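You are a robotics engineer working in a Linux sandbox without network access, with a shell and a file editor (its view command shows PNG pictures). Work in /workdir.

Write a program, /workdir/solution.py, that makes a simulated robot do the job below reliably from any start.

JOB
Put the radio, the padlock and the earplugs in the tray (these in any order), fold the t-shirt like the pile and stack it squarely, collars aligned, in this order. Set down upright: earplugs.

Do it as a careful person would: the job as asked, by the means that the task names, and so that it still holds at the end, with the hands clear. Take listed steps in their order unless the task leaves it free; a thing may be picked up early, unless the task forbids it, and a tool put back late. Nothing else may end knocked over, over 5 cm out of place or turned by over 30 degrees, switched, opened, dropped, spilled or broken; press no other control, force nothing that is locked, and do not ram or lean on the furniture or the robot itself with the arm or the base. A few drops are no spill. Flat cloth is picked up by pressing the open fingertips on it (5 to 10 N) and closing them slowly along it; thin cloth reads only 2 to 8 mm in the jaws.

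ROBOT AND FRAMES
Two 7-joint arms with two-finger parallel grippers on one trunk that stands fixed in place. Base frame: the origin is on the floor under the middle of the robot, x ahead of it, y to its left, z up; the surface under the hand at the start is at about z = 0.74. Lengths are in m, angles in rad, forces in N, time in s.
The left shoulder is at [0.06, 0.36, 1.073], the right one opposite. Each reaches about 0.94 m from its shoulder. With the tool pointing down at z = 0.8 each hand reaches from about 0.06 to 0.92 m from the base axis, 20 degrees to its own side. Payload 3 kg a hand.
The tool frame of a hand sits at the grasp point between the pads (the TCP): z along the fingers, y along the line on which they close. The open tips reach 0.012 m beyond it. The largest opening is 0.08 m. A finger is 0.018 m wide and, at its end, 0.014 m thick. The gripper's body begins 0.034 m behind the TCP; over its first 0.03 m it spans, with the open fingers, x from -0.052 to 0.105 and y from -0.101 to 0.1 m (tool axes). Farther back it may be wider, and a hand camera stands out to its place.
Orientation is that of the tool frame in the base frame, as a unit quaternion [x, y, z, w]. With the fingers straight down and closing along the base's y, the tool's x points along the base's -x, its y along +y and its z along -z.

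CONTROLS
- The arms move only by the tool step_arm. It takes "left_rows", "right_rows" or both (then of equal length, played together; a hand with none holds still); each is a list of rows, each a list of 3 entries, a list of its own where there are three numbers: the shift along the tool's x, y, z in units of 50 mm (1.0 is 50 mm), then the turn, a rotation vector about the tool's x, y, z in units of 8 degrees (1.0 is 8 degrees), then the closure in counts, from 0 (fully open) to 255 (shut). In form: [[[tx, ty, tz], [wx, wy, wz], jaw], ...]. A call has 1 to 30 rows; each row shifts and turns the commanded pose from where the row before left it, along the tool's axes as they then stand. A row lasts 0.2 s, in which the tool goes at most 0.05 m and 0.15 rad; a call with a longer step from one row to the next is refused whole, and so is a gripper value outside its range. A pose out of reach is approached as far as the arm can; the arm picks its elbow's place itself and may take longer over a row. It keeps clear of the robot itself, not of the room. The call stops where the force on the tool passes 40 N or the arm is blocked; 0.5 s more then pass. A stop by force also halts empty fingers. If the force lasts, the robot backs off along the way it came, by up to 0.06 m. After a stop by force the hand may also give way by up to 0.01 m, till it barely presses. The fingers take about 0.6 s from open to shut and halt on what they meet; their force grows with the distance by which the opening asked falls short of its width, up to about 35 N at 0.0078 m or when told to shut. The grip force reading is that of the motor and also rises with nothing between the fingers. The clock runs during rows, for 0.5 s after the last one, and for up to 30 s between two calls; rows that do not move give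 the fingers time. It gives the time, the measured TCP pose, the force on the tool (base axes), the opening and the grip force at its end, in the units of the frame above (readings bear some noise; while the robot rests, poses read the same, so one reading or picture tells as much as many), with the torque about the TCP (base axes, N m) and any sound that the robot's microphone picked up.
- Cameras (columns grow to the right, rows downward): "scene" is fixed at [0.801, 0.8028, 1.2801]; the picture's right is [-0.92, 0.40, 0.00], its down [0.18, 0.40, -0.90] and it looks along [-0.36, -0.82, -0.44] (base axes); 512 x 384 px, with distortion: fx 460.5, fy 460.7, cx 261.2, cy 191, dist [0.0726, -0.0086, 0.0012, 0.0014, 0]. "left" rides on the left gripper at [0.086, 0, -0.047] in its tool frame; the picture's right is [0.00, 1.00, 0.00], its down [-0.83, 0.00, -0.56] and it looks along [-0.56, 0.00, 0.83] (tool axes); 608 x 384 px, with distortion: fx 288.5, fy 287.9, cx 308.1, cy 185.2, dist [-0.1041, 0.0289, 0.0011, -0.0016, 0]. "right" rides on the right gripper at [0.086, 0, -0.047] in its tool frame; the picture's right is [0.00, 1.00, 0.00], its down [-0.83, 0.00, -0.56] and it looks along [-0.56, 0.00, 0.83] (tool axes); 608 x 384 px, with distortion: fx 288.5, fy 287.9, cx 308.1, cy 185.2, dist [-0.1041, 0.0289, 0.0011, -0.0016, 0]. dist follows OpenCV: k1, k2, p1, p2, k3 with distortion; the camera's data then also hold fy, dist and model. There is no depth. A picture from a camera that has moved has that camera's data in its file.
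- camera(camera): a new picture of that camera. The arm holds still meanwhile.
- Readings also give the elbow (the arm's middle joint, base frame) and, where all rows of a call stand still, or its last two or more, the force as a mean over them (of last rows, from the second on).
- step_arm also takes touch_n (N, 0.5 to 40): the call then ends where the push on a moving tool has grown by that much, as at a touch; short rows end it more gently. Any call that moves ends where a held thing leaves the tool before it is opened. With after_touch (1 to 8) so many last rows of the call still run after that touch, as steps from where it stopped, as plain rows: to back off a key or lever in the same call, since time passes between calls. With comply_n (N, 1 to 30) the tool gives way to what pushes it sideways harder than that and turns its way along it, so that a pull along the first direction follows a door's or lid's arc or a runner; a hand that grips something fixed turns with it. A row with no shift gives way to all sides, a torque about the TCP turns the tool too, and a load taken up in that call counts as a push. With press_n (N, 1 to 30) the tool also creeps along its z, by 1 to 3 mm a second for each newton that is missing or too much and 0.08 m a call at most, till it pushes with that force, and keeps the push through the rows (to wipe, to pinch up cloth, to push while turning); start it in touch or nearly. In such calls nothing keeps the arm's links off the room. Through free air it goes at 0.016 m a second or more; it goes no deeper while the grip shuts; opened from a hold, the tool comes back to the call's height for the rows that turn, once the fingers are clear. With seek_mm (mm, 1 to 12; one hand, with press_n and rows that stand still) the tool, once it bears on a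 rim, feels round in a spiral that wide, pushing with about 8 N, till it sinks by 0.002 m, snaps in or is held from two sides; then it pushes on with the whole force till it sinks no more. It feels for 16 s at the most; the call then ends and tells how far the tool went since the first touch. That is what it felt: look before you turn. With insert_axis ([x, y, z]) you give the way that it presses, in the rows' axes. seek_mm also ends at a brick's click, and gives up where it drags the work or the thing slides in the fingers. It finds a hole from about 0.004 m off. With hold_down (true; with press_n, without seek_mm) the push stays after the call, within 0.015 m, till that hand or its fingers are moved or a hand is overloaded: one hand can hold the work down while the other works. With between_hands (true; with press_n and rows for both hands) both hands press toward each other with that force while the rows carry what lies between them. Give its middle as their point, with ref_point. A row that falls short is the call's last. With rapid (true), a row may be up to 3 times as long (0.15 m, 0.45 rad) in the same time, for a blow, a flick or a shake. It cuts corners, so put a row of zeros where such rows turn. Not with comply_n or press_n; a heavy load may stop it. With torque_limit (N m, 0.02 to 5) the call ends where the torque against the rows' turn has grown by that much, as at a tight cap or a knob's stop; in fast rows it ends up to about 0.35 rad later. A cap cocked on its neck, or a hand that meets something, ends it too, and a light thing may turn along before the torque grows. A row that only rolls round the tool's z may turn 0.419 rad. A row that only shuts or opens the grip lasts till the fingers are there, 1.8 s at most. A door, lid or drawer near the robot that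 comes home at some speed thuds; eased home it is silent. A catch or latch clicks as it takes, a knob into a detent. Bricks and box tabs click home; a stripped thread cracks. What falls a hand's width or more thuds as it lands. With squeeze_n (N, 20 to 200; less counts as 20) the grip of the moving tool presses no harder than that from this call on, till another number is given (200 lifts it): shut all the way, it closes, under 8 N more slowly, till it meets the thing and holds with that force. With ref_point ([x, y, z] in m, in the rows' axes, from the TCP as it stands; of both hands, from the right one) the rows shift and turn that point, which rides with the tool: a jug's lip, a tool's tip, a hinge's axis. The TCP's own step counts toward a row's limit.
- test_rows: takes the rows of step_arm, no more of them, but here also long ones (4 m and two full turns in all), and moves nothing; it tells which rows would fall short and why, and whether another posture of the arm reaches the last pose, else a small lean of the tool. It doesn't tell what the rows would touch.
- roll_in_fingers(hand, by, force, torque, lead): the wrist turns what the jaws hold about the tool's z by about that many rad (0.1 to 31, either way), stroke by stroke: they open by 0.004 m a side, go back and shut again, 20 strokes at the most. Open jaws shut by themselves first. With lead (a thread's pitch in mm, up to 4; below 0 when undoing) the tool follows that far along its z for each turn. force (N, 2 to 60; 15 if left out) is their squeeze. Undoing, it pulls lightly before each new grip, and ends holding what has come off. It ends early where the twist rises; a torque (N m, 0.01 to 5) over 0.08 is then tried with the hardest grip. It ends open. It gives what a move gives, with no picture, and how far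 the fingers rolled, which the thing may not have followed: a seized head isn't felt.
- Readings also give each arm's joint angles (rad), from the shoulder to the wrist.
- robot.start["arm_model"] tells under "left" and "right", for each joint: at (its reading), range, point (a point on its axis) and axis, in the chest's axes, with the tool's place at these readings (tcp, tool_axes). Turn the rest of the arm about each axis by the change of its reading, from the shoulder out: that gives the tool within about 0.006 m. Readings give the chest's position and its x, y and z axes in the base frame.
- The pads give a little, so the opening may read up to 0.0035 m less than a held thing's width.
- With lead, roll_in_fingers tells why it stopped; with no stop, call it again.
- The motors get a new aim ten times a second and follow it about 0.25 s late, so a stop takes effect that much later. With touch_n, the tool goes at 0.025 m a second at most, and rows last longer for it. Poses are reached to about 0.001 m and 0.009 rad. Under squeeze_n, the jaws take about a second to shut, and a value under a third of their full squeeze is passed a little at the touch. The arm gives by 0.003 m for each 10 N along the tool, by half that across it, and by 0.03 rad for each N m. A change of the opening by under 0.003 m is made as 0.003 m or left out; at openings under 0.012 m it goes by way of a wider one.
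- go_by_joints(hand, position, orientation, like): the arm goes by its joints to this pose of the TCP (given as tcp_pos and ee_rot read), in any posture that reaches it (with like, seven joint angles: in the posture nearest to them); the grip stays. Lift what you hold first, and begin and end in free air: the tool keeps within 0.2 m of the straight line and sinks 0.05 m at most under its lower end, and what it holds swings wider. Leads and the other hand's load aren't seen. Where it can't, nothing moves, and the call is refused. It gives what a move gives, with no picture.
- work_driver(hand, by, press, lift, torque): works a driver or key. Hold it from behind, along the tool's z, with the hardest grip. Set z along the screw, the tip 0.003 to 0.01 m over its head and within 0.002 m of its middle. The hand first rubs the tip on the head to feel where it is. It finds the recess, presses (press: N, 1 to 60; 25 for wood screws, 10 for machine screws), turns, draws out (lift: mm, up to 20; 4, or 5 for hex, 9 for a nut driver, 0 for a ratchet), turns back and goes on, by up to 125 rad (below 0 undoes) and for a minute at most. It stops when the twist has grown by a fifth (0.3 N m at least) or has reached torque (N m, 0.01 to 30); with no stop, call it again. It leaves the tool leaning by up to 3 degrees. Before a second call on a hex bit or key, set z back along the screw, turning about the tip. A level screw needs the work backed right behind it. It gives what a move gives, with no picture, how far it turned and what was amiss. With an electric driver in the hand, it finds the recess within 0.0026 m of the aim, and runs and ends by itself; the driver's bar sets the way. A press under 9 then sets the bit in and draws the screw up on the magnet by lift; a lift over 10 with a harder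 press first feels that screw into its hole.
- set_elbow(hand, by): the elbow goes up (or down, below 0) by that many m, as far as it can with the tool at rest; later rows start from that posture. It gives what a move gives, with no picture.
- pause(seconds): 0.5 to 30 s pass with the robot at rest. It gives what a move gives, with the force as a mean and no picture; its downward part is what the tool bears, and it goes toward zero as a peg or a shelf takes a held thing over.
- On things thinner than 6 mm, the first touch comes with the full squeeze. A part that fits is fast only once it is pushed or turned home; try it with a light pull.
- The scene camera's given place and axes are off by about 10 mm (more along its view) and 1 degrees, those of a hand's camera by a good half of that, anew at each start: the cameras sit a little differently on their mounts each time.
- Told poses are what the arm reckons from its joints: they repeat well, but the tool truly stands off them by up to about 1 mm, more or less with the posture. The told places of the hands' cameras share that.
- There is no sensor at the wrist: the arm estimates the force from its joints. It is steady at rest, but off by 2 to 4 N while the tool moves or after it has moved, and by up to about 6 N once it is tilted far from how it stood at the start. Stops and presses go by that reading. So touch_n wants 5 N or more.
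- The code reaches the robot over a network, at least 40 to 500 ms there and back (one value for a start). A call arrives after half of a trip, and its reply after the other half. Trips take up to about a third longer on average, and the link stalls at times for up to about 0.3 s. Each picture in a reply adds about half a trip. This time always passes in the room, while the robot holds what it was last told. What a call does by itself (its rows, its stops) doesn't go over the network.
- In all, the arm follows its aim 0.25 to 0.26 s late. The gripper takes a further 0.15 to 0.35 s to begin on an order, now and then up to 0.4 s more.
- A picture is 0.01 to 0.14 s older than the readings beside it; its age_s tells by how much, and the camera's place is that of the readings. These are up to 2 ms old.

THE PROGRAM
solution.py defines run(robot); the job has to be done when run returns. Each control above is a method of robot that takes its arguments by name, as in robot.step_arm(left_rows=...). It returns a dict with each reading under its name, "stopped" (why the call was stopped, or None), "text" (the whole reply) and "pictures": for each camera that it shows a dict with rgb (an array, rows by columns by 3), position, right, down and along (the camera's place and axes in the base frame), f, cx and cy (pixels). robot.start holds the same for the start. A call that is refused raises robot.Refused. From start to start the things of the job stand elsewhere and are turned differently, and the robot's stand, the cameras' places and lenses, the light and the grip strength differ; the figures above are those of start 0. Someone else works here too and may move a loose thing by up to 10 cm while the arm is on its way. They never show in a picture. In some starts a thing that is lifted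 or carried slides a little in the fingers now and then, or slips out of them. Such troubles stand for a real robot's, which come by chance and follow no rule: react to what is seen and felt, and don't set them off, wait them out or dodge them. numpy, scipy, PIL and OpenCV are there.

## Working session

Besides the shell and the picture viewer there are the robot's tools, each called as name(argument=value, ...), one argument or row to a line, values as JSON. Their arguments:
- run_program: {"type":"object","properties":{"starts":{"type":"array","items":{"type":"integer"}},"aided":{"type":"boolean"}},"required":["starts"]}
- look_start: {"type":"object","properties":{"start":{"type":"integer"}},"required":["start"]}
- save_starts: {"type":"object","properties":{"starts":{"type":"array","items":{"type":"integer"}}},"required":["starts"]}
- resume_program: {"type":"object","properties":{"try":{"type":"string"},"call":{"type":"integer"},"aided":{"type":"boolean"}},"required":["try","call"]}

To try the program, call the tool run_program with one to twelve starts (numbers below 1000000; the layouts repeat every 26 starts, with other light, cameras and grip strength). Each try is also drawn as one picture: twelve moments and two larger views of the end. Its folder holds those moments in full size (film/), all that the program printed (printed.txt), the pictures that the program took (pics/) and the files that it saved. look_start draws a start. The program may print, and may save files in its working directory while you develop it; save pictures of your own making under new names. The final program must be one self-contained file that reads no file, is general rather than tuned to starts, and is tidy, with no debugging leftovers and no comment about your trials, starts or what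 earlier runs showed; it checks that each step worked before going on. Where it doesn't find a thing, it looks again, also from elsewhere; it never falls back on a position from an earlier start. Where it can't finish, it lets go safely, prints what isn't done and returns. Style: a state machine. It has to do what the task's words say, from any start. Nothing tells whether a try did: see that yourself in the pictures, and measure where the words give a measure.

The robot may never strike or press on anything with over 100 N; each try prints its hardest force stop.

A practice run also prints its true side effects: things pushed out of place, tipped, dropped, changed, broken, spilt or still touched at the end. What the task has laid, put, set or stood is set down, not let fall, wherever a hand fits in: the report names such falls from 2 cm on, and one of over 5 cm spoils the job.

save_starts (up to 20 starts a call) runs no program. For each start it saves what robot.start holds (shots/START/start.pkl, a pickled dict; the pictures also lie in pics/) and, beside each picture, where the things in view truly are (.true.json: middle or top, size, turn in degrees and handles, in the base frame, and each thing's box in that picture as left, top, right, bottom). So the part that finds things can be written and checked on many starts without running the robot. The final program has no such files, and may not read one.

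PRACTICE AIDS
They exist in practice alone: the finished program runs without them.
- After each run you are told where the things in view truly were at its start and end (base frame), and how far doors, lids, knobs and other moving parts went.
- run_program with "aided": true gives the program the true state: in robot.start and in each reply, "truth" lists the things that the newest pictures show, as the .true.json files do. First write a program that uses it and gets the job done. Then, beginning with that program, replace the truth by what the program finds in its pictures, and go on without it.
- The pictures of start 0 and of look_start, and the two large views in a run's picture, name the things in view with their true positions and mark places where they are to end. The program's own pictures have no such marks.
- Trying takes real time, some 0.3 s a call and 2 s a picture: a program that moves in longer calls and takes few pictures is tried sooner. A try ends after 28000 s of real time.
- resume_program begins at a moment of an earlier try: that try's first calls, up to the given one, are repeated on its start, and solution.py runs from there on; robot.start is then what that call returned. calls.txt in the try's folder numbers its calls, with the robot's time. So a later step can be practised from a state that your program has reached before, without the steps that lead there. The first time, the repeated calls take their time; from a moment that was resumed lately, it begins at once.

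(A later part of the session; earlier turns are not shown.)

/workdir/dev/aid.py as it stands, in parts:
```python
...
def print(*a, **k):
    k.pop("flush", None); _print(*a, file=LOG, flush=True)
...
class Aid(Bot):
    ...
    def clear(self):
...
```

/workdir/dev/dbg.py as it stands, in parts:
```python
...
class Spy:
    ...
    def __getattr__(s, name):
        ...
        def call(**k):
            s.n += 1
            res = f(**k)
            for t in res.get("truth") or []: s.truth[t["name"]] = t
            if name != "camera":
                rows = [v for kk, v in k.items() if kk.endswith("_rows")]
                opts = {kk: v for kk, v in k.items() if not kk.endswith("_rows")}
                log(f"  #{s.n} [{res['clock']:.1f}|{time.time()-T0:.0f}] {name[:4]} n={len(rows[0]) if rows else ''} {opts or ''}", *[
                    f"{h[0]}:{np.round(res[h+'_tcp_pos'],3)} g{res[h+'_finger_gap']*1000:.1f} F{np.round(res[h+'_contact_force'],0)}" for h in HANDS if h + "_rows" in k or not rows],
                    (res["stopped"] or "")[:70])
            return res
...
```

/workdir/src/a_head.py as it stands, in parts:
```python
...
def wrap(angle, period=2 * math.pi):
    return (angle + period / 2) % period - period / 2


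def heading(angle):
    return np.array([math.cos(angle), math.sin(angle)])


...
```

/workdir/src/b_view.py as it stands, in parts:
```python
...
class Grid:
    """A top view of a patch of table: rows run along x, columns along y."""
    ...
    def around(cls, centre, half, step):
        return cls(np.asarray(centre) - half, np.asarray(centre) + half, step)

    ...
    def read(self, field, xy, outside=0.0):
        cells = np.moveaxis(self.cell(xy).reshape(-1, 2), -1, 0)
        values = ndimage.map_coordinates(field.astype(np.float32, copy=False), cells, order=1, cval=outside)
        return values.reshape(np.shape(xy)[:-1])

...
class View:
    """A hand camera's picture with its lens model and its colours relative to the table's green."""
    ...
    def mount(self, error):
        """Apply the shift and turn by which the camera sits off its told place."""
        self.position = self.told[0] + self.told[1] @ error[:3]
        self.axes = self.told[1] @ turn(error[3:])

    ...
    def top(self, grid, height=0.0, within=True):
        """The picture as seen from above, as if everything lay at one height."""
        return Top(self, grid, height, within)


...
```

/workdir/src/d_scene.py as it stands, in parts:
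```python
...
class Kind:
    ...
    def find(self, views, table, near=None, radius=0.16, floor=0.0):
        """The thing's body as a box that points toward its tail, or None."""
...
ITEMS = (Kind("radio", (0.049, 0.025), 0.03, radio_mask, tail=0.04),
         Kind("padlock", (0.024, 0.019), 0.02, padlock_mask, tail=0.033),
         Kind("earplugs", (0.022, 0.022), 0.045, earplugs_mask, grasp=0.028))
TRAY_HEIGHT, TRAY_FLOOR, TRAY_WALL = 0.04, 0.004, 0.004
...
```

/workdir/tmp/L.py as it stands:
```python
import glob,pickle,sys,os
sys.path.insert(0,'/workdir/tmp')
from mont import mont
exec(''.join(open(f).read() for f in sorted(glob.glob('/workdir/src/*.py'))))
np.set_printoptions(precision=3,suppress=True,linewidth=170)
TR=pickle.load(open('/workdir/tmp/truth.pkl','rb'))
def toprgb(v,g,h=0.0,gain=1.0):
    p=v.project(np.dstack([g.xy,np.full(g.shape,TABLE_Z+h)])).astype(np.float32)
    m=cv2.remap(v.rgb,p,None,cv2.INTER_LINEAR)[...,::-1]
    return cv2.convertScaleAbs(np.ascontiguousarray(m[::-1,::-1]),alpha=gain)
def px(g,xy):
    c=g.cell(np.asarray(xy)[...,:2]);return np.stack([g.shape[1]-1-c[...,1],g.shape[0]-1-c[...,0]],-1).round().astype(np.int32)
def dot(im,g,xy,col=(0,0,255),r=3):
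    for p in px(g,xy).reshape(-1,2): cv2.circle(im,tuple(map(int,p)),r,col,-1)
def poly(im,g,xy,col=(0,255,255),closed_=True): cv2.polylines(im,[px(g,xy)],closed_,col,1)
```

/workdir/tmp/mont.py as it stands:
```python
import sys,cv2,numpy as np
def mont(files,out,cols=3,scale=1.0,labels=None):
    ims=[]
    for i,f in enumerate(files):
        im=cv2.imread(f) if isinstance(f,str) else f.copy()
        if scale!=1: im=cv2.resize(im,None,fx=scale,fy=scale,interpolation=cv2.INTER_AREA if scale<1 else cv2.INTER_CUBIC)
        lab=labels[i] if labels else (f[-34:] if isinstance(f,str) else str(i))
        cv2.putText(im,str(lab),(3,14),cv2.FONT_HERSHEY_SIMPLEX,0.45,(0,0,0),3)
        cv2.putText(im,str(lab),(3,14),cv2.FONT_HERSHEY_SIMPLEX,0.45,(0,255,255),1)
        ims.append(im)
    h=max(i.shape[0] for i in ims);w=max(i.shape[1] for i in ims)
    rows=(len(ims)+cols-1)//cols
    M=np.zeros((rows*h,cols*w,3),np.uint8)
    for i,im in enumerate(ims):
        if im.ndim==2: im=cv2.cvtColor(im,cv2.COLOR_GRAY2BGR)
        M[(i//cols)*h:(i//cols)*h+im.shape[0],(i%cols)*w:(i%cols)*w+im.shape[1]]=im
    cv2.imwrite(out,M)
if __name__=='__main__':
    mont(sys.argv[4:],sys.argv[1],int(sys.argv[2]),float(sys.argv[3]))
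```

```bash
cd /workdir; for s in 1 6 4 11; do echo "== $s"; grep -v "look" runs/007_start$s/log.txt | cut -c1-200 | sed -n 1,60p; done
```

```text
== 1
STATE survey after #0 cpu 0.5
  #1 [2.0|2] go_b n= {'hand': 'left', 'position': [0.42, 0.16, 1.3199999999999998], 'like': [0.4449957064435491, -0.24067727990825852, 0.0, 1.6580631200211664, 0.11482054718116425, 1.9486117865527333,
  #3 [4.3|6] go_b n= {'hand': 'right', 'position': [0.42, -0.25, 1.3199999999999998], 'like': [0.2550848978462076, -0.3344934088429126, 0.0, 1.7448414607005869, 0.06806637274719664, 1.9726527512347722
  #5 [7.5|10] go_b n= {'hand': 'left', 'position': [0.58, 0.25, 1.1400000000000001], 'like': [0.2540721309450561, -0.044558425989029385, 0.0, 1.9311847986277197, -0.13346501970059518, 1.33269896334126
  #7 [11.4|16] go_b n= {'hand': 'left', 'position': [0.5, 0.3, 1.16], 'like': [0.07637316006856334, -0.33818635131559593, 0.0, 2.1965541570962968, 0.14783406808307092, 1.3297687177815487, 1.2373506269
  #9 [14.3|20] go_b n= {'hand': 'left', 'position': [0.42, 0.44, 1.16], 'like': [-0.20707555808645897, -0.5384532394749455, 0.0, 2.3527365465354317, -0.02070499574081992, 1.4253242752280755, -0.203427
  #11 [16.8|24] go_b n= {'hand': 'right', 'position': [0.54, -0.2, 1.1400000000000001], 'like': [0.36521805371284277, -0.11468190046575974, 0.0, 2.0084330818045877, -0.12373870406809559, 1.33919809060
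  #13 [20.2|29] go_b n= {'hand': 'right', 'position': [0.5, -0.2, 1.16], 'like': [0.2973295621998301, -0.24091885771264188, 0.0, 2.093647868880052, 0.1285006991668831, 1.3722635144919695, 0.9672855975
STATE choose_item after #14 cpu 9.5
STATE pick_item after #14 cpu 9.5
  #15 [30.3|51] go_b n= {'hand': 'right', 'position': [0.4829747326614949, -0.35838318703622585, 0.9199999999999999], 'like': [0.5869014446739885, -0.12743769463212146, -0.6, 2.641712768511936, -0.125
  #16 [31.4|53] step n=2  r:[ 0.483 -0.36   0.859] g80.1 F[ 1.  0. -0.] 
  #18 [32.8|55] step n=3  r:[ 0.483 -0.358  0.792] g80.1 F[ 2.  0. -1.] 
  #19 [34.8|58] step n=4 {'touch_n': 8} r:[ 0.482 -0.359  0.755] g80.1 F[ 1.  2. -0.] 
  #20 [36.7|60] step n=1  r:[ 0.482 -0.359  0.756] g49.8 F[1. 2. 0.] 
STATE place_item after #20 cpu 9.7
  #21 [37.7|63] step n=2  r:[ 0.482 -0.358  0.807] g49.8 F[ 0. -0. -2.] 
  #22 [40.0|67] step n=8  r:[ 0.727 -0.441  0.807] g49.8 F[ 1.  0. -3.] 
STATE place_item after #23 cpu 9.9
  #24 [41.1|70] step n=1  r:[ 0.726 -0.44   0.807] g49.8 F[ 1.  1. -3.] 
  #25 [42.1|72] step n=2  r:[ 0.723 -0.406  0.807] g49.8 F[ 1.  2. -2.] 
STATE place_item after #26 cpu 10.1
  #27 [43.2|75] step n=1  r:[ 0.724 -0.406  0.807] g49.8 F[ 1.  2. -2.] 
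  #28 [44.1|77] step n=2  r:[ 0.725 -0.444  0.807] g49.8 F[ 1.  1. -2.] 
STATE place_item after #29 cpu 10.3
  #30 [45.2|80] step n=1  r:[ 0.724 -0.445  0.808] g49.8 F[ 1.  1. -3.] 
  #31 [46.2|82] step n=2  r:[ 0.723 -0.41   0.806] g49.8 F[ 0.  0. -2.] 
STATE place_item after #32 cpu 10.4
  #33 [47.2|85] step n=1  r:[ 0.724 -0.409  0.808] g49.8 F[ 1.  1. -2.] 
  #34 [48.2|87] step n=2  r:[ 0.725 -0.445  0.807] g49.8 F[ 0.  1. -2.] 
STATE place_item after #35 cpu 10.6
  #36 [49.2|90] step n=1  r:[ 0.723 -0.445  0.806] g49.8 F[ 1.  1. -2.] 
  #37 [50.0|92] step n=1  r:[ 0.724 -0.412  0.807] g49.8 F[ 0.  2. -3.] 
STATE place_item after #38 cpu 10.7
  #39 [51.0|94] step n=1  r:[ 0.724 -0.412  0.807] g49.8 F[-0.  0. -2.] 
  #40 [51.9|96] step n=2  r:[ 0.724 -0.445  0.807] g49.8 F[ 1.  0. -3.] 
STATE place_item after #41 cpu 10.8
  #42 [52.9|98] step n=1  r:[ 0.725 -0.446  0.807] g49.8 F[ 1.  1. -3.] 
  #43 [53.9|100] step n=1  r:[ 0.723 -0.415  0.807] g49.8 F[ 1. -0. -2.] 
STATE place_item after #44 cpu 11.0
  #45 [54.9|103] step n=1  r:[ 0.723 -0.415  0.807] g49.8 F[ 2.  0. -2.] 
  #46 [55.6|104] step n=1  r:[ 0.725 -0.445  0.807] g49.8 F[ 1. -0. -2.] 
STATE place_item after #47 cpu 11.2
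  #48 [56.7|107] step n=1  r:[ 0.724 -0.447  0.807] g49.8 F[ 1.  1. -3.] 
  #49 [57.6|108] step n=1  r:[ 0.723 -0.414  0.807] g49.8 F[ 2.  1. -2.] 
STATE place_item after #50 cpu 11.4
  #51 [58.7|111] step n=1  r:[ 0.723 -0.414  0.807] g49.8 F[ 2.  1. -1.] 
  #52 [59.6|113] step n=1  r:[ 0.724 -0.446  0.807] g49.8 F[ 0.  0. -4.] 
STATE place_item after #53 cpu 11.5
  #54 [60.6|116] step n=1  r:[ 0.725 -0.446  0.807] g49.8 F[ 2.  2. -3.] 
  #55 [61.6|118] step n=1  r:[ 0.724 -0.415  0.807] g49.8 F[ 1.  1. -2.] 
STATE place_item after #56 cpu 11.7
  #57 [64.7|124] step n=2 {'touch_n': 6} r:[ 0.723 -0.416  0.76 ] g49.8 F[0. 0. 0.] stopped in row 2 (right hand): the force on the tool changed by as muc
  #58 [66.3|126] step n=3  r:[ 0.723 -0.416  0.76 ] g70.0 F[0. 0. 0.] 
  #59 [68.0|127] step n=6  r:[ 0.724 -0.416  0.89 ] g70.0 F[ 2.  0. -1.] 
== 6
STATE survey after #0 cpu 0.5
  #1 [2.0|2] go_b n= {'hand': 'left', 'position': [0.42, 0.16, 1.3199999999999998], 'like': [0.4446410444466091, -0.24078036101731617, 0.0, 1.658027278719993, 0.11467577365956262, 1.948666911131413, 0
  #3 [4.5|6] go_b n= {'hand': 'right', 'position': [0.42, -0.25, 1.3199999999999998], 'like': [0.25569548943329684, -0.33453537306767267, 0.0, 1.7450719059395212, 0.06804856564226995, 1.97252640758282
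  #5 [7.5|11] go_b n= {'hand': 'left', 'position': [0.58, 0.25, 1.1400000000000001], 'like': [0.25396087003075074, -0.044657530809081795, 0.0, 1.9311413646218336, -0.13348286639293297, 1.3327008050960
  #7 [11.5|15] go_b n= {'hand': 'left', 'position': [0.5, 0.3, 1.16], 'like': [0.07595137321997529, -0.33841560568553347, 0.0, 2.196640134929641, 0.1477942370338813, 1.329848410153475, 1.2370074470800
  #9 [14.3|20] go_b n= {'hand': 'left', 'position': [0.42, 0.44, 1.16], 'like': [-0.20736530124966882, -0.538288521187563, 0.0, 2.3524694532594905, -0.02076290001076256, 1.425295761785586, -0.20363927
  #11 [16.8|23] go_b n= {'hand': 'right', 'position': [0.54, -0.2, 1.1400000000000001], 'like': [0.36565521694840447, -0.11477614848480698, 0.0, 2.0087129049549355, -0.12380857128984385, 1.33913760640
  #13 [20.3|28] go_b n= {'hand': 'right', 'position': [0.5, -0.2, 1.16], 'like': [0.29779776853030004, -0.24073466502866492, 0.0, 2.0936422838883426, 0.12841816644599235, 1.372138280948548, 0.96743725
STATE choose_item after #14 cpu 8.6
STATE pick_item after #14 cpu 8.7
  #15 [30.1|54] go_b n= {'hand': 'right', 'position': [0.4859289406994376, -0.12239605001033235, 0.9199999999999999], 'like': [1.1127580497250178, 0.07589461066971001, -0.6, 2.4307368266360414, 0.0708
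  #16 [31.1|55] step n=2  r:[ 0.486 -0.123  0.859] g79.9 F[ 0. -1.  1.] 
  #18 [32.4|57] step n=3  r:[ 0.487 -0.124  0.792] g79.9 F[1. 0. 1.] 
  #19 [34.5|59] step n=4 {'touch_n': 8} r:[ 0.488 -0.124  0.756] g79.9 F[ 2. -2.  1.] 
  #20 [36.3|62] step n=1  r:[ 0.488 -0.124  0.756] g49.9 F[ 1. -1.  1.] 
STATE place_item after #20 cpu 8.8
  #21 [37.3|64] step n=2  r:[ 0.487 -0.124  0.807] g49.9 F[ 1.  0. -0.] 
  #22 [40.0|68] step n=10  r:[ 0.723 -0.341  0.806] g49.9 F[ 0. -0. -1.] 
STATE place_item after #23 cpu 9.0
  #24 [41.1|71] step n=1  r:[ 0.723 -0.339  0.807] g49.9 F[ 1. -0. -1.] 
  #25 [42.1|73] step n=2  r:[ 0.721 -0.284  0.806] g49.9 F[ 1.  0. -2.] 
  #27 [43.6|77] step n=6 {'touch_n': 6} r:[ 0.721 -0.284  0.796] g49.9 F[ 0. -0. -0.] stopped in row 2 (right hand): the force on the tool changed by as muc
  #28 [44.6|78] step n=2  r:[ 0.72  -0.284  0.83 ] g49.9 F[ 1. -1. -2.] 
STATE place_item after #29 cpu 9.2
  #30 [45.6|81] step n=1  r:[ 0.721 -0.285  0.808] g49.9 F[1. 0. 1.] 
  #31 [46.4|82] step n=1  r:[ 0.721 -0.284  0.806] g49.9 F[1. 1. 1.] 
  #33 [47.9|85] step n=6 {'touch_n': 6} r:[ 0.721 -0.284  0.796] g49.9 F[ 0. -0. -1.] stopped in row 2 (right hand): the force on the tool changed by as muc
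  #34 [48.9|87] step n=2  r:[ 0.721 -0.284  0.83 ] g49.9 F[ 0. -1. -1.] 
STATE place_item after #35 cpu 9.4
  #36 [49.9|90] step n=1  r:[ 0.721 -0.284  0.807] g49.9 F[ 1. -0.  0.] 
  #37 [50.7|91] step n=1  r:[ 0.721 -0.284  0.807] g49.9 F[ 1. -0. -0.] 
  #39 [52.3|94] step n=6 {'touch_n': 6} r:[ 0.721 -0.284  0.796] g49.9 F[ 1. -0. -1.] stopped in row 3 (right hand): the force on the tool changed by as muc
  #40 [53.2|96] step n=2  r:[ 0.721 -0.284  0.83 ] g49.9 F[ 0. -0. -1.] 
STATE place_item after #41 cpu 9.6
  #42 [54.3|99] step n=1  r:[ 0.721 -0.284  0.808] g49.9 F[ 1. -0. -1.] 
  #43 [55.1|100] step n=1  r:[ 0.72  -0.283  0.806] g49.9 F[ 0.  0. -1.] 
  #45 [56.7|103] step n=6 {'touch_n': 6} r:[ 0.721 -0.285  0.796] g49.9 F[ 2. -0. -1.] stopped in row 3 (right hand): the force on the tool changed by as muc
  #46 [57.8|105] step n=2  r:[ 0.72  -0.283  0.83 ] g49.9 F[ 1. -0. -2.] 
STATE place_item after #47 cpu 9.8
  #48 [59.0|107] step n=1  r:[ 0.721 -0.284  0.807] g49.9 F[-0. -1. -1.] 
  #49 [59.7|109] step n=1  r:[ 0.721 -0.284  0.807] g49.9 F[ 0. -1. -1.] 
  #51 [61.4|112] step n=6 {'touch_n': 6} r:[ 0.721 -0.284  0.796] g49.9 F[ 1. -1. -1.] stopped in row 3 (right hand): the force on the tool changed by as muc
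  #52 [62.4|114] step n=2  r:[ 0.72  -0.283  0.83 ] g49.9 F[ 1.  1. -2.] 
STATE place_item after #53 cpu 9.9
  #54 [63.4|117] step n=1  r:[ 0.721 -0.284  0.808] g49.9 F[ 0. -1. -1.] 
  #55 [64.1|118] step n=1  r:[ 0.721 -0.284  0.806] g49.9 F[ 1. -1. -1.] 
  #57 [65.7|121] step n=6 {'touch_n': 6} r:[ 0.721 -0.285  0.796] g49.9 F[-0. -0. -0.] stopped in row 2 (right hand): the force on the tool changed by as muc
  #58 [66.7|123] step n=2  r:[ 0.721 -0.284  0.83 ] g49.9 F[-0. -1. -1.] 
STATE place_item after #59 cpu 10.1
  #60 [67.7|125] step n=1  r:[ 0.721 -0.284  0.808] g49.9 F[ 1. -1. -1.] 
  #61 [68.4|126] step n=1  r:[ 0.72  -0.284  0.806] g49.9 F[ 0. -1. -1.] 
  #63 [70.0|130] step n=6 {'touch_n': 6} r:[ 0.721 -0.284  0.796] g49.9 F[1. 0. 0.] stopped in row 3 (right hand): the force on the tool changed by as muc
  #64 [71.0|132] step n=2  r:[ 0.721 -0.284  0.829] g49.9 F[ 1.  0. -3.] 
STATE place_item after #65 cpu 10.3
  #66 [72.0|134] step n=1  r:[ 0.721 -0.284  0.809] g49.9 F[-0.  0.  0.] 
  #67 [72.8|135] step n=1  r:[ 0.721 -0.284  0.806] g49.9 F[-0.  1. -0.] 
  #69 [74.3|138] step n=6 {'touch_n': 6} r:[ 0.721 -0.284  0.796] g49.9 F[ 1. -1. -1.] stopped in row 2 (right hand): the force on the tool changed by as muc
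  #70 [75.3|140] step n=2  r:[ 0.721 -0.284  0.83 ] g49.9 F[ 0. -0. -1.] 
STATE place_item after #71 cpu 10.5
  #72 [76.3|142] step n=1  r:[ 0.721 -0.284  0.808] g49.9 F[ 0.  0. -0.] 
== 4
STATE survey after #0 cpu 0.5
  #1 [2.1|2] go_b n= {'hand': 'left', 'position': [0.42, 0.16, 1.3199999999999998], 'like': [0.44453265162024935, -0.24056780599299116, 0.0, 1.657149441886082, 0.11463376839777874, 1.9494010850948553,
  #3 [4.7|6] go_b n= {'hand': 'right', 'position': [0.42, -0.25, 1.3199999999999998], 'like': [0.25578462768629817, -0.3340638741363613, 0.0, 1.7437693831891097, 0.06807178583849446, 1.973046836029254
  #5 [7.8|10] go_b n= {'hand': 'left', 'position': [0.58, 0.25, 1.1400000000000001], 'like': [0.2538552751844017, -0.04487075025606389, 0.0, 1.9308212864102179, -0.133549443677889, 1.3332647733247995,
  #7 [11.9|15] go_b n= {'hand': 'left', 'position': [0.5, 0.3, 1.16], 'like': [0.07579275434432003, -0.33842769509083137, 0.0, 2.1960570329946596, 0.14769989384178275, 1.3305239607885568, 1.2367948568
  #9 [14.9|19] go_b n= {'hand': 'left', 'position': [0.42, 0.44, 1.16], 'like': [-0.20750368316153284, -0.5383529411480125, 0.0, 2.3519867215296943, -0.020834358829826077, 1.425894183239988, -0.203945
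  #11 [17.5|23] go_b n= {'hand': 'right', 'position': [0.54, -0.2, 1.1400000000000001], 'like': [0.3658826382527237, -0.11455098454209812, 0.0, 2.0076401729615734, -0.12379137099582836, 1.339708047600
  #13 [21.1|28] go_b n= {'hand': 'right', 'position': [0.5, -0.2, 1.16], 'like': [0.2978405965921475, -0.24072183897363778, 0.0, 2.0928308233453197, 0.12839288274416683, 1.3726226252223086, 0.96767347
STATE choose_item after #14 cpu 8.1
STATE pick_item after #14 cpu 8.1
  #15 [31.7|54] go_b n= {'hand': 'right', 'position': [0.5880981432915269, -0.09214091582864888, 0.9199999999999999], 'like': [1.0465534890260195, 0.3875709943248399, -0.6, 2.0458159342950197, 0.30592
  #16 [32.7|55] step n=2  r:[ 0.588 -0.092  0.86 ] g79.9 F[ 2. -0.  2.] 
  #18 [34.2|58] step n=3  r:[ 0.587 -0.092  0.792] g79.9 F[ 1. -0.  1.] 
  #19 [36.3|60] step n=4 {'touch_n': 8} r:[ 0.588 -0.092  0.756] g79.9 F[-0. -0.  1.] 
  #20 [38.0|62] step n=1  r:[ 0.588 -0.092  0.756] g49.8 F[ 0. -1.  0.] 
STATE place_item after #20 cpu 8.2
  #21 [39.4|65] step n=3  r:[ 0.587 -0.093  0.857] g49.8 F[ 0.  0. -0.] 
  #22 [42.5|71] step n=12  r:[ 0.777 -0.428  0.858] g49.8 F[-0. -0. -2.] 
  #24 [47.8|80] step n=11 {'touch_n': 6} r:[ 0.778 -0.429  0.76 ] g49.8 F[1. 0. 0.] stopped in row 11 (right hand): the force on the tool changed by as mu
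  #25 [49.4|82] step n=3  r:[ 0.778 -0.429  0.76 ] g61.9 F[1. 0. 1.] 
  #26 [50.9|84] step n=4  r:[ 0.778 -0.427  0.859] g61.9 F[-1.  0. -0.] 
STATE check_item after #26 cpu 8.4
STATE choose_item after #27 cpu 8.5
STATE pick_item after #27 cpu 8.6
  #28 [52.3|86] step n=2  r:[ 0.778 -0.427  0.91 ] g61.9 F[ 0. -0. -0.] 
  #29 [54.2|87] go_b n= {'hand': 'right', 'position': [0.6487838754819636, -0.22352683080327418, 0.9199999999999999], 'like': [0.7972374215958374, 0.42367773566061157, -0.6, 1.9959926591426707, 0.3264
  #30 [55.4|89] step n=2  r:[ 0.649 -0.224  0.859] g65.9 F[1. 0. 1.] 
  #32 [56.9|91] step n=3  r:[ 0.65  -0.224  0.782] g65.9 F[ 1. -1.  0.] 
  #33 [58.6|93] step n=3 {'touch_n': 8} r:[ 0.65  -0.224  0.756] g65.9 F[ 2. -1. -1.] 
  #34 [60.5|95] step n=1  r:[ 0.65  -0.224  0.756] g37.7 F[ 1. -1. -1.] 
STATE place_item after #34 cpu 8.7
  #35 [61.6|98] step n=2  r:[ 0.65  -0.226  0.807] g37.7 F[-1.  0. -1.] 
  #36 [63.8|101] step n=8  r:[ 0.673 -0.432  0.807] g37.7 F[ 2.  1. -0.] 
  #38 [66.9|106] step n=6 {'touch_n': 6} r:[ 0.673 -0.433  0.76 ] g37.7 F[ 0. -1. -1.] stopped in row 6 (right hand): the force on the tool changed by as muc
  #39 [68.5|108] step n=3  r:[ 0.673 -0.433  0.76 ] g49.7 F[ 0. -1. -0.] 
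  #40 [70.0|109] step n=4  r:[ 0.673 -0.433  0.86 ] g49.7 F[ 1. -1. -0.] 
STATE check_item after #40 cpu 8.8
  #42 [71.4|111] step n=2  r:[ 0.673 -0.434  0.91 ] g49.7 F[1. 0. 0.] 
  #43 [73.5|113] go_b n= {'hand': 'right', 'position': [0.6790584996979568, -0.43283001102822916, 1.1], 'like': [-0.10906647275138963, 0.389264012554293, 0.0, 1.4229662698875658, -0.02497382468184932,
STATE choose_item after #44 cpu 9.2
STATE pick_item after #44 cpu 9.2
  #45 [75.8|117] go_b n= {'hand': 'right', 'position': [0.67801237487052, -0.3870000000000001, 0.9199999999999999], 'like': [0.515758783406877, 0.4656824970945506, -0.6, 1.936667675202501, 0.348576455
  #46 [76.9|118] step n=2  r:[ 0.678 -0.392  0.861] g65.7 F[ 0. -0.  1.] 
  #48 [78.6|120] step n=4  r:[ 0.684 -0.433  0.781] g65.7 F[ 1. -1.  1.] 
  #49 [80.2|123] step n=3 {'touch_n': 8} r:[ 0.683 -0.433  0.756] g65.7 F[ 0. -1.  0.] 
  #50 [81.8|125] step n=1  r:[ 0.683 -0.433  0.756] g37.8 F[ 0. -2.  2.] 
STATE place_item after #50 cpu 9.3
  #51 [82.9|127] step n=2  r:[ 0.684 -0.433  0.806] g37.8 F[ 0. -0. -1.] 
  #52 [83.7|128] step n=1  r:[ 0.708 -0.433  0.808] g37.8 F[ 1. -2.  0.] 
STATE place_item after #53 cpu 9.5
  #54 [84.9|131] step n=1  r:[ 0.709 -0.433  0.807] g37.8 F[-1.  0.  0.] 
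  #55 [85.8|133] step n=1  r:[ 0.714 -0.431  0.807] g37.8 F[ 0. -1.  0.] 
STATE place_item after #56 cpu 9.7
  #57 [86.9|135] step n=1  r:[ 0.714 -0.43   0.807] g37.8 F[ 1. -0.  0.] 
  #58 [90.1|139] step n=12  r:[ 0.693 -0.419  0.807] g37.8 F[ 0.  1. -0.] 
  #60 [93.5|145] step n=6 {'touch_n': 6} r:[ 0.694 -0.419  0.757] g37.8 F[-1.  0.  2.] stopped in row 6 (right hand): the force on the tool changed by as muc
  #61 [94.9|146] step n=3  r:[ 0.694 -0.419  0.757] g49.8 F[-1.  0.  1.] 
  #62 [96.3|147] step n=4  r:[ 0.693 -0.418  0.86 ] g49.8 F[ 1.  1. -1.] 
STATE check_item after #62 cpu 9.8
STATE choose_item after #63 cpu 9.9
== 11
STATE survey after #0 cpu 0.6
  #1 [2.2|2] go_b n= {'hand': 'left', 'position': [0.42, 0.16, 1.3199999999999998], 'like': [0.4444878066881676, -0.24119345220630511, 0.0, 1.6583409498919521, 0.1145252054687252, 1.9487169437843865, 
  #3 [4.6|6] go_b n= {'hand': 'right', 'position': [0.42, -0.25, 1.3199999999999998], 'like': [0.2561117809668373, -0.33433767428298306, 0.0, 1.744430499019546, 0.06838019564853652, 1.9726811434729201
  #5 [7.8|11] go_b n= {'hand': 'left', 'position': [0.58, 0.25, 1.1400000000000001], 'like': [0.2537112702967417, -0.04507110421463574, 0.0, 1.9315443502605214, -0.13360804446693486, 1.332586173114553
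  #7 [12.0|17] go_b n= {'hand': 'left', 'position': [0.5, 0.3, 1.16], 'like': [0.07572305552301588, -0.3384658055040439, 0.0, 2.196564724294474, 0.1476623384366288, 1.329940396769563, 1.23670874514850
  #9 [15.1|20] go_b n= {'hand': 'left', 'position': [0.42, 0.44, 1.16], 'like': [-0.2076580875163625, -0.5383865063484592, 0.0, 2.3524625162829382, -0.020921132028539794, 1.4253133410781678, -0.204011
  #11 [17.8|24] go_b n= {'hand': 'right', 'position': [0.54, -0.2, 1.1400000000000001], 'like': [0.3659835224465178, -0.11471317607976596, 0.0, 2.0081531918042774, -0.12358302737578779, 1.339411699428
  #13 [21.5|29] go_b n= {'hand': 'right', 'position': [0.5, -0.2, 1.16], 'like': [0.2981483940732164, -0.24051106583309587, 0.0, 2.092996296048263, 0.1286330441263017, 1.3722552712670535, 0.9678181671
STATE choose_item after #14 cpu 8.4
STATE pick_item after #14 cpu 8.4
  #15 [32.0|46] go_b n= {'hand': 'right', 'position': [0.45958328609085614, -0.3007208393988842, 0.9199999999999999], 'like': [0.7192462571368452, -0.18989160450472223, -0.6, 2.700180147248726, -0.187
  #16 [33.0|48] step n=2  r:[ 0.459 -0.301  0.86 ] g79.9 F[-0.  0.  1.] 
  #18 [34.7|51] step n=3  r:[ 0.46  -0.3    0.792] g79.9 F[-0. -1. -0.] 
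  #19 [36.8|53] step n=4 {'touch_n': 8} r:[ 0.46  -0.3    0.756] g79.9 F[0. 0. 0.] 
  #20 [38.6|54] step n=1  r:[ 0.46  -0.3    0.756] g50.0 F[0. 0. 0.] 
STATE place_item after #20 cpu 8.6
  #21 [39.6|56] step n=2  r:[ 0.459 -0.3    0.807] g50.0 F[-0. -0. -2.] 
  #22 [41.9|61] step n=8  r:[ 0.726 -0.339  0.808] g50.0 F[-0. -1. -2.] 
STATE place_item after #23 cpu 8.7
  #24 [43.1|64] step n=1  r:[ 0.724 -0.34   0.806] g50.0 F[ 0. -1. -1.] 
  #25 [44.2|65] step n=2  r:[ 0.725 -0.378  0.807] g50.0 F[-1.  0. -1.] 
  #27 [47.0|71] step n=6 {'touch_n': 6} r:[ 0.724 -0.378  0.77 ] g50.0 F[-0. -1. -2.] stopped in row 6 (right hand): the force on the tool changed by as muc
  #28 [48.5|73] step n=3  r:[ 0.724 -0.378  0.77 ] g61.8 F[-0. -1. -1.] 
  #29 [49.9|74] step n=3  r:[ 0.723 -0.378  0.86 ] g61.8 F[-1. -1.  0.] 
STATE check_item after #29 cpu 8.8
STATE choose_item after #30 cpu 8.9
STATE pick_item after #30 cpu 9.0
  #31 [51.4|77] step n=2  r:[ 0.723 -0.378  0.909] g61.8 F[-1. -1.  0.] 
  #32 [54.2|80] go_b n= {'hand': 'right', 'position': [0.6069187283837192, -0.06359754609324743, 0.9199999999999999], 'like': [1.0537189002582101, 0.47633875147853166, -0.6, 1.9218417706238318, 0.3542
  #33 [55.3|81] step n=2  r:[ 0.606 -0.064  0.86 ] g65.9 F[-1.  0. -1.] 
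  #35 [57.1|84] step n=4  r:[ 0.607 -0.065  0.782] g65.9 F[ 1. -1.  1.] 
  #36 [58.8|85] step n=3 {'touch_n': 8} r:[ 0.607 -0.065  0.756] g65.9 F[ 0. -2.  1.] 
  #37 [60.2|87] step n=1  r:[ 0.607 -0.065  0.756] g37.8 F[ 1. -2.  1.] 
STATE place_item after #37 cpu 9.1
  #38 [61.3|89] step n=2  r:[ 0.607 -0.065  0.807] g37.8 F[-1. -0. -2.] 
  #39 [64.0|94] step n=10  r:[ 0.657 -0.4    0.806] g37.8 F[ 0.  0. -1.] 
STATE place_item after #40 cpu 9.2
  #41 [65.2|97] step n=1  r:[ 0.657 -0.4    0.806] g37.8 F[ 1. -0. -1.] 
  #42 [66.2|98] step n=1  r:[ 0.663 -0.382  0.807] g37.8 F[-1. -2. -0.] 
  #44 [69.5|104] step n=6 {'touch_n': 6} r:[ 0.663 -0.381  0.76 ] g37.8 F[ 0. -1.  0.] stopped in row 6 (right hand): the force on the tool changed by as muc
  #45 [71.1|106] step n=3  r:[ 0.663 -0.381  0.76 ] g49.7 F[ 0. -0. -0.] 
  #46 [72.6|107] step n=4  r:[ 0.662 -0.382  0.859] g49.7 F[ 0. -1. -1.] 
STATE check_item after #46 cpu 9.4
  #48 [73.9|110] step n=2  r:[ 0.662 -0.382  0.91 ] g49.7 F[-0. -1. -0.] 
  #49 [76.0|112] go_b n= {'hand': 'right', 'position': [0.6669139663609467, -0.37742466810982855, 1.1], 'like': [0.025796019349857546, 0.2763511608072844, 0.0, 1.6027515460631279, -0.1673611843231504,
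STATE choose_item after #50 cpu 9.7
STATE pick_item after #50 cpu 9.8
  #51 [78.5|116] go_b n= {'hand': 'left', 'position': [0.5049999952316284, 0.3544999957084656, 0.9199999999999999], 'like': [0.01238068995432424, -0.04941178242567784, 0.0, 2.5759066449571466, -4.2865
  #52 [79.6|117] step n=2  l:[0.505 0.354 0.86 ] g72.1 F[-0.  1.  0.] 
  #54 [81.1|120] step n=3  l:[0.505 0.355 0.806] g72.1 F[-1. -1. -1.] 
  #55 [83.3|121] step n=4 {'touch_n': 8} l:[0.505 0.356 0.768] g72.1 F[-0. -0. -0.] 
  #56 [85.2|123] step n=1  l:[0.505 0.356 0.768] g41.3 F[-0.  0.  0.] 
STATE place_item after #56 cpu 9.9
  #57 [86.1|125] step n=1  l:[0.505 0.356 0.789] g41.3 F[-0. -0. -2.] 
  #58 [87.8|127] step n=5  l:[0.458 0.195 0.789] g41.3 F[ 0.  2. -1.] 
  #59 [89.7|129] step n=3 {'touch_n': 6} l:[0.458 0.194 0.768] g41.3 F[-1.  1. -0.] stopped in row 3 (left hand): the force on the tool changed by as much
  #60 [91.1|130] step n=3  l:[0.457 0.195 0.768] g55.4 F[-0.  1. -2.] 
  #61 [92.8|133] step n=4  l:[0.458 0.195 0.86 ] g55.4 F[ 0.  1. -2.] 
STATE check_item after #61 cpu 9.9
STATE choose_item after #62 cpu 10.0
```

```bash
cd /workdir && cat > tmp/S.py <<'EOF'
from L import *
import zlib
def shots(run):
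    out=[]
    with open(f'/workdir/runs/{run}/shots.pkl','rb') as f:
        while True:
            try: out.append(pickle.load(f))
            except EOFError: break
    return out
def rgb(s): return cv2.imdecode(s['png'],cv2.IMREAD_COLOR)
def view(s):
    v=View(dict(s['pic'],rgb=rgb(s)),s['hand'],s['gap'])
    v.mount(s['mount']); v.clear=np.unpackbits(s['clear'])[:v.clear.size].reshape(v.clear.shape)>0
    return v
def unplain(o):
    if isinstance(o, dict):
        if "__kind__" in o: return [k for k in ITEMS if k.name == o["__kind__"]][0]
        d = {k: unplain(v) for k, v in o.items() if k != "__class__"}
        if "__class__" in o:
            x = object.__new__(globals()[o["__class__"]]); x.__dict__.update(d); return x
        return d
    if isinstance(o, (list, tuple)): return type(o)(unplain(v) for v in o)
    return o
def job(run,n=None):
    fs=sorted(glob.glob(f'/workdir/runs/{run}/state_*.pkl'),key=lambda f:int(f.split('_')[-1][:-4]))
    f=fs[-1] if n is None else [x for x in fs if int(x.split('_')[-1][:-4])<=n][-1]
    return unplain(pickle.loads(zlib.decompress(open(f,'rb').read()))[1])
if __name__=='__main__':
    # S.py out cols scale run:idx,idx ...
    ims=[];labs=[]
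    for a in sys.argv[4:]:
        r,i=a.split(':');S=shots(r)
        idx=range(*[int(x) if x else len(S) for x in i.split('..')]) if '..' in i else map(int,i.split(','))
        for k in idx:
            if k<len(S): ims.append(rgb(S[k])[...,::-1].copy());labs.append(f"{r[4:]} {k} #{S[k]['n']} {S[k]['state']} {S[k]['hand'][0]}")
    mont(ims,sys.argv[1],int(sys.argv[2]),float(sys.argv[3]),labs)
EOF
sed -i 's/opts = {kk: v for kk, v in k.items() if not kk.endswith("_rows")}/opts = {kk: v for kk, v in k.items() if not kk.endswith("_rows") and kk not in ("position", "like", "orientation")}/' dev/dbg.py
export PYTHONPATH=$PYTHONPATH:tmp; python3 tmp/S.py tmp/a.png 3 0.8 007_start1:9,10,11 007_start6:10,11 007_start4:10,11,13,14,15,16,17
```

```text
(no output)
```

View /workdir/tmp/a.png

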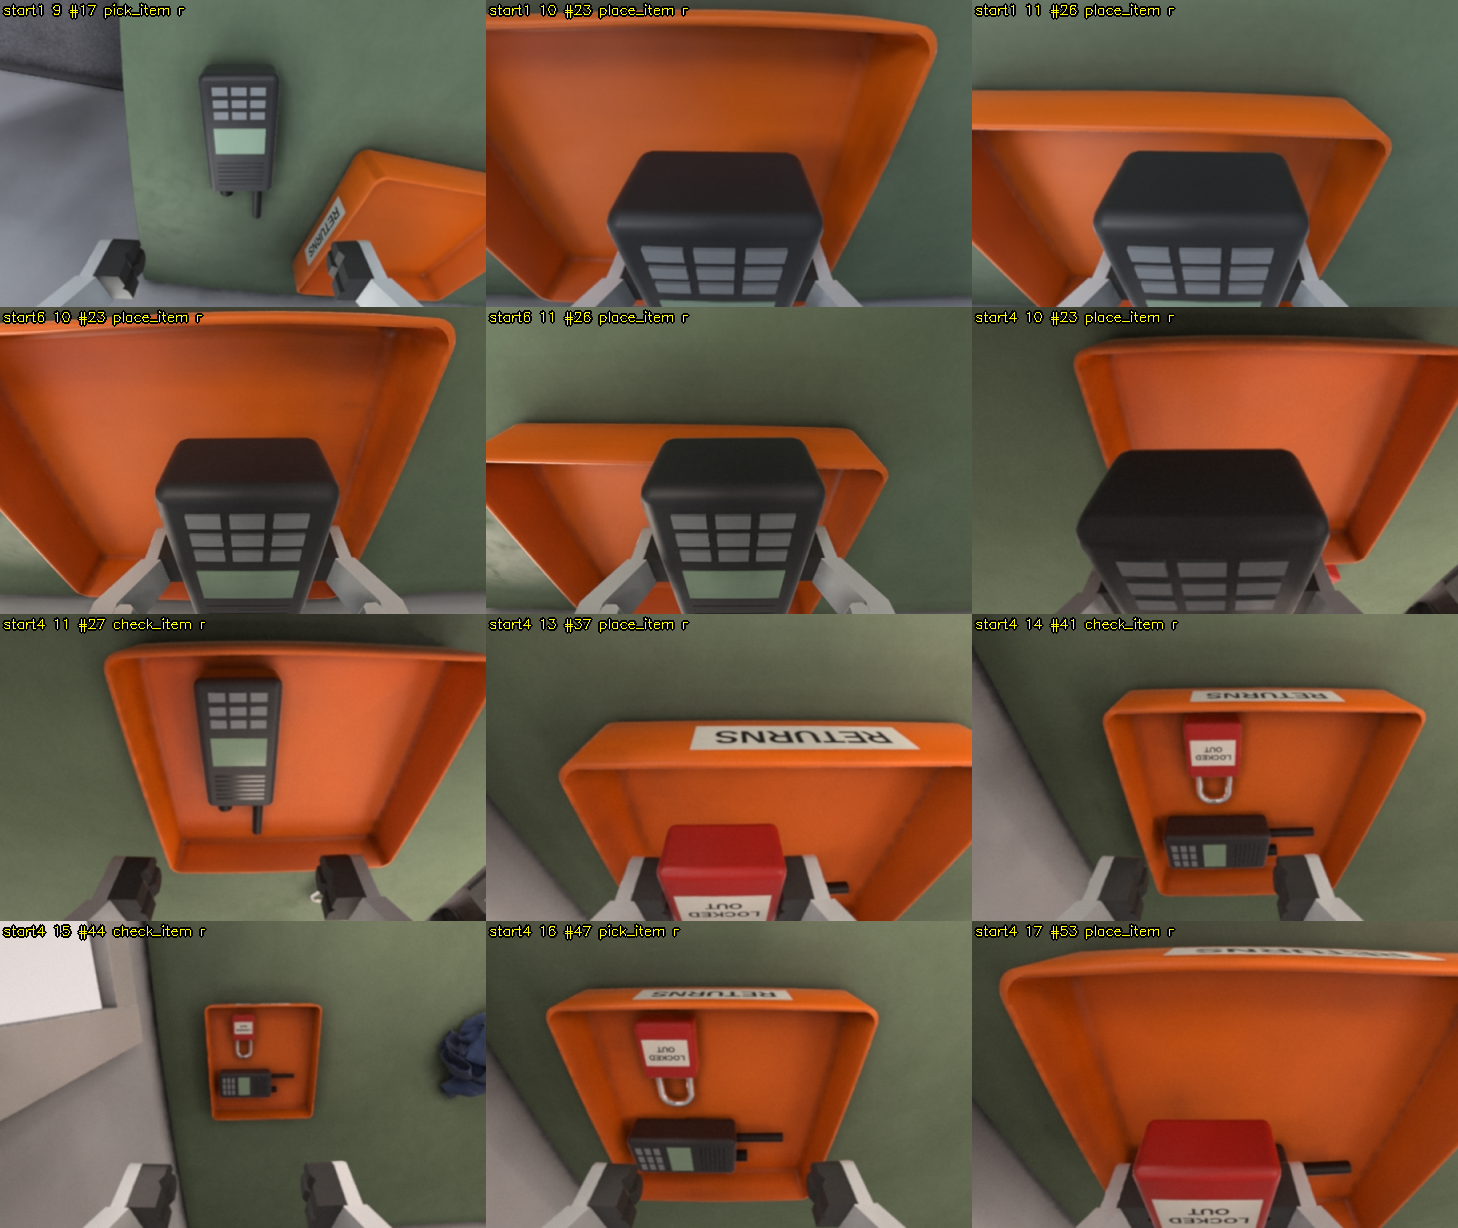

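```bash
cd /workdir && export PYTHONPATH=$PYTHONPATH:tmp; cat > tmp/t.py <<'EOF'
from S import *
K={k.name:k for k in ITEMS}
for s in range(12):
    run=f'007_start{s}';S=shots(run)
    for i,x in enumerate(S):
        if x['state'] in('check_item','pick_item'):
            J=job(run,x['n']-1);k=J.way.kind;t=x['truth'].get(k.name)
            v=view(x)
            c=np.array(t['centre'][:2]);a=math.radians(t['yaw']+90);c=c-k.tail/2*heading(a)
            b=k.find([v],J.table,c,floor=TRAY_FLOOR if x['state']=='check_item' else 0)
            if b is None or np.linalg.norm(b.centre-c)>0.004 or (k.tail and abs(wrap(b.angle-a))>0.06):
                print(s,i,x['state'],k.name,round(v.position[2],2),None if b is None else (b.centre-c,round(wrap(b.angle-a),2)))
EOF
python3 tmp/t.py;  grep -v "look" runs/007_start4/log.txt | cut -c1-200 | sed -n 60,200p | cut -c1-130 | grep -v go_b
```

```text
0 11 check_item radio 0.92 (array([0.004, 0.002]), np.float64(-0.21))
0 17 check_item earplugs 0.93 (array([-0.001,  0.005]), -1.85)
2 15 check_item radio 0.91 (array([ 0.003, -0.   ]), np.float64(-3.14))
2 19 check_item padlock 0.91 (array([-0.007,  0.001]), np.float64(-0.05))
2 22 check_item earplugs 0.91 (array([ 0.001, -0.008]), 1.12)
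3 11 check_item radio 0.9 (array([ 0.001, -0.006]), np.float64(0.0))
3 19 check_item earplugs 0.9 (array([-0.001,  0.01 ]), 2.9)
4 11 check_item radio 0.9 (array([0.004, 0.002]), np.float64(-0.07))
4 14 check_item padlock 0.9 None
4 16 pick_item padlock 0.9 (array([ 0.007, -0.   ]), np.float64(-3.14))
4 20 check_item padlock 0.9 (array([0.001, 0.008]), np.float64(0.01))
5 12 check_item radio 0.9 (array([-0.   ,  0.005]), np.float64(-0.01))
5 15 check_item padlock 0.9 None
5 16 check_item padlock 1.16 None
5 20 check_item earplugs 0.9 (array([ 0.001, -0.008]), -0.05)
7 11 check_item radio 0.91 None
7 14 check_item padlock 0.91 (array([ 0.006, -0.001]), np.float64(3.12))
7 15 check_item padlock 1.17 None
7 18 check_item earplugs 0.9 (array([ 0.001, -0.01 ]), -0.99)
8 11 check_item radio 0.9 None
8 15 check_item padlock 0.9 None
8 16 check_item padlock 1.16 None
8 19 check_item earplugs 0.9 (array([0.   , 0.008]), -1.82)
11 12 check_item radio 0.91 (array([0.001, 0.01 ]), np.float64(0.04))
11 16 check_item padlock 0.91 None
11 17 check_item padlock 1.17 None
11 23 check_item earplugs 0.91 (array([0.   , 0.009]), 1.9)
STATE choose_item after #63 cpu 9.9
STATE pick_item after #63 cpu 9.9
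  #65 [100.5|152] step n=2  l:[0.736 0.217 0.86 ] g72.0 F[-1. -1. -2.] 
  #67 [102.0|154] step n=3  l:[0.738 0.214 0.807] g72.0 F[-2. -1. -1.] 
  #68 [104.2|156] step n=4 {'touch_n': 8} l:[0.738 0.213 0.768] g72.0 F[-1. -0. -1.] 
  #69 [105.4|157] step n=1  l:[0.738 0.213 0.768] g41.0 F[-1. -0. -1.] 
STATE place_item after #69 cpu 10.0
  #70 [106.6|159] step n=3  l:[0.738 0.215 0.869] g41.0 F[ 0.  0. -3.] 
  #71 [108.6|161] step n=7  l:[0.528 0.135 0.869] g41.0 F[-0. -1. -1.] 
  #72 [113.7|167] step n=11 {'touch_n': 6} l:[0.528 0.136 0.768] g41.0 F[-1. -1.  1.] stopped in row 11 (left hand): the force on 
  #73 [115.3|168] step n=3  l:[0.528 0.136 0.768] g56.0 F[-1. -1. -0.] 
  #74 [116.7|170] step n=4  l:[0.528 0.136 0.86 ] g56.0 F[ 0. -1. -2.] 
STATE check_item after #74 cpu 10.0
STATE choose_item after #75 cpu 10.1
STATE pick_item after #75 cpu 10.2
  #76 [118.9|173] step n=2  l:[0.528 0.136 0.909] g56.0 F[-0. -1. -1.] 
  #78 [122.2|175] step n=2  r:[ 0.693 -0.418  0.909] g49.8 F[ 1. -1. -0.] 
  #80 [126.4|179] step n=2  r:[0.528 0.141 0.86 ] g71.8 F[-0. -0. -0.] 
  #82 [127.9|181] step n=3  r:[0.528 0.141 0.807] g71.8 F[-1. -0.  2.] 
  #83 [130.1|183] step n=4 {'touch_n': 8} r:[0.527 0.14  0.769] g71.8 F[ 1. -1.  1.] 
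  #84 [131.8|185] step n=1  r:[0.527 0.14  0.769] g41.0 F[ 1. -1.  1.] 
STATE place_item after #84 cpu 10.3
  #85 [132.9|186] step n=2  r:[0.527 0.14  0.819] g41.0 F[ 1. -1. -0.] 
  #86 [136.9|190] step n=17  r:[ 0.629 -0.413  0.819] g41.0 F[-0.  2.  2.] 
  #88 [138.6|193] step n=6 {'touch_n': 6} r:[ 0.63  -0.414  0.809] g41.0 F[ 1. -1.  2.] stopped in row 3 (right hand): the force o
  #89 [139.6|195] step n=2  r:[ 0.628 -0.413  0.83 ] g41.0 F[ 0. -1.  0.] 
STATE place_item after #90 cpu 10.5
  #91 [140.8|197] step n=1  r:[ 0.629 -0.415  0.819] g41.0 F[ 1. -0.  2.] 
  #92 [141.6|198] step n=1  r:[ 0.628 -0.414  0.819] g41.0 F[ 2. -1.  1.] 
  #94 [143.3|201] step n=6 {'touch_n': 6} r:[ 0.629 -0.414  0.808] g41.0 F[-1. -1.  1.] stopped in row 3 (right hand): the force o
  #95 [144.3|202] step n=2  r:[ 0.628 -0.414  0.83 ] g41.0 F[-0. -1. -0.] 
STATE place_item after #96 cpu 10.7
  #97 [145.4|204] step n=1  r:[ 0.628 -0.414  0.819] g41.0 F[-0.  0.  2.] 
  #98 [146.3|205] step n=1  r:[ 0.629 -0.415  0.819] g41.0 F[-1.  1.  2.] 
  #100 [148.0|208] step n=6 {'touch_n': 6} r:[ 0.629 -0.414  0.808] g41.0 F[-0.  0.  1.] stopped in row 3 (right hand): the force 
  #101 [149.0|209] step n=2  r:[ 0.628 -0.414  0.829] g41.0 F[1. 0. 1.] 
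STATE place_item after #102 cpu 10.9
  #103 [150.2|211] step n=1  r:[ 0.628 -0.414  0.82 ] g41.0 F[ 2. -1.  1.] 
  #104 [151.0|212] step n=1  r:[ 0.628 -0.414  0.819] g41.0 F[2. 0. 0.] 
  #106 [152.7|215] step n=6 {'touch_n': 6} r:[ 0.629 -0.414  0.808] g41.0 F[ 2. -1.  2.] stopped in row 2 (right hand): the force 
  #107 [153.7|217] step n=2  r:[ 0.628 -0.414  0.83 ] g41.0 F[ 1. -1.  0.] 
STATE place_item after #108 cpu 11.1
  #109 [154.8|219] step n=1  r:[ 0.628 -0.415  0.819] g41.0 F[0. 0. 1.] 
  #110 [155.6|220] step n=1  r:[ 0.629 -0.413  0.819] g41.0 F[-0. -1.  0.] 
  #112 [157.3|222] step n=6 {'touch_n': 6} r:[ 0.629 -0.414  0.808] g41.0 F[0. 0. 2.] stopped in row 3 (right hand): the force on 
  #113 [158.3|223] step n=2  r:[ 0.628 -0.414  0.83 ] g41.0 F[ 2. -0.  0.] 
STATE place_item after #114 cpu 11.3
  #115 [159.5|225] step n=1  r:[ 0.628 -0.414  0.819] g41.0 F[ 2. -1.  2.] 
  #116 [160.3|226] step n=1  r:[ 0.629 -0.414  0.819] g41.0 F[0. 0. 1.] 
  #118 [162.0|229] step n=6 {'touch_n': 6} r:[ 0.628 -0.414  0.808] g41.0 F[ 1. -1.  1.] stopped in row 3 (right hand): the force 
  #119 [163.0|231] step n=2  r:[ 0.629 -0.414  0.83 ] g41.0 F[ 1. -0.  2.] 
STATE place_item after #120 cpu 11.5
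  #121 [165.2|234] step n=2 {'touch_n': 6} r:[ 0.629 -0.414  0.808] g41.0 F[ 2. -1.  2.] stopped in row 1 (right hand): the force 
  #122 [166.8|235] step n=3  r:[ 0.629 -0.414  0.808] g61.0 F[ 2. -1.  2.] 
  #123 [168.3|236] step n=4  r:[ 0.628 -0.414  0.89 ] g61.0 F[-1. -1.  0.] 
```

```bash
cd /workdir && export PYTHONPATH=$PYTHONPATH:tmp; cat > tmp/t.py <<'EOF'
from S import *
ims=[]
for s,i in ((4,14),(5,15),(7,11),(8,11),(8,15),(11,16),(11,17),(3,19)):
    run=f'007_start{s}';x=shots(run)[i];J=job(run,14);v=view(x)
    g=Grid.around(J.tray.centre,0.13,0.0015);t=v.top(g,0.015)
    im=toprgb(v,g,0.015)
    m=np.zeros_like(im);m[t.orange]=(0,120,255);m[t.red]=(0,0,255);m[t.yellow]=(0,255,255);m[t.grey]=(150,150,150);m[t.table]=(0,150,0);m[t.blue]=(255,0,0)
    f=lambda a,k:cv2.applyColorMap(np.clip(128+a*k,0,255).astype(np.uint8),cv2.COLORMAP_JET)[::-1,::-1].copy()
    ims+=[im,m[::-1,::-1].copy(),f(t.redness-0.8,128),f(t.blueness,200)]
    print(s,i,v.green,np.percentile(t.blueness[t.redness>0.6],[1,10,50,90,97,99]))
mont(ims,'tmp/a.png',8,1.0)
EOF
python3 tmp/t.py
```

```text
4 14 [-0.064 -0.252  4.365] [-1.621 -1.314 -0.754 -0.254  0.048  0.141]
5 15 [-0.119 -0.214  4.492] [-1.82  -1.399 -0.721 -0.389  0.037  0.142]
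7 11 [-0.184 -0.139  4.584] [-1.642 -1.044 -0.483 -0.211 -0.148 -0.083]
8 11 [-0.166 -0.19   4.283] [-1.78  -1.194 -0.562 -0.213 -0.153 -0.077]
8 15 [-0.16  -0.192  4.155] [-1.685 -1.341 -0.764 -0.352  0.051  0.141]
11 16 [-0.149 -0.155  4.459] [-1.744 -1.377 -0.737 -0.459  0.056  0.145]
11 17 [-0.153 -0.144  4.668] [-1.62  -1.209 -0.567 -0.348 -0.08   0.124]
3 19 [-0.11  -0.217  4.681] [-2.184 -1.458 -0.865 -0.388  0.014  0.119]
```

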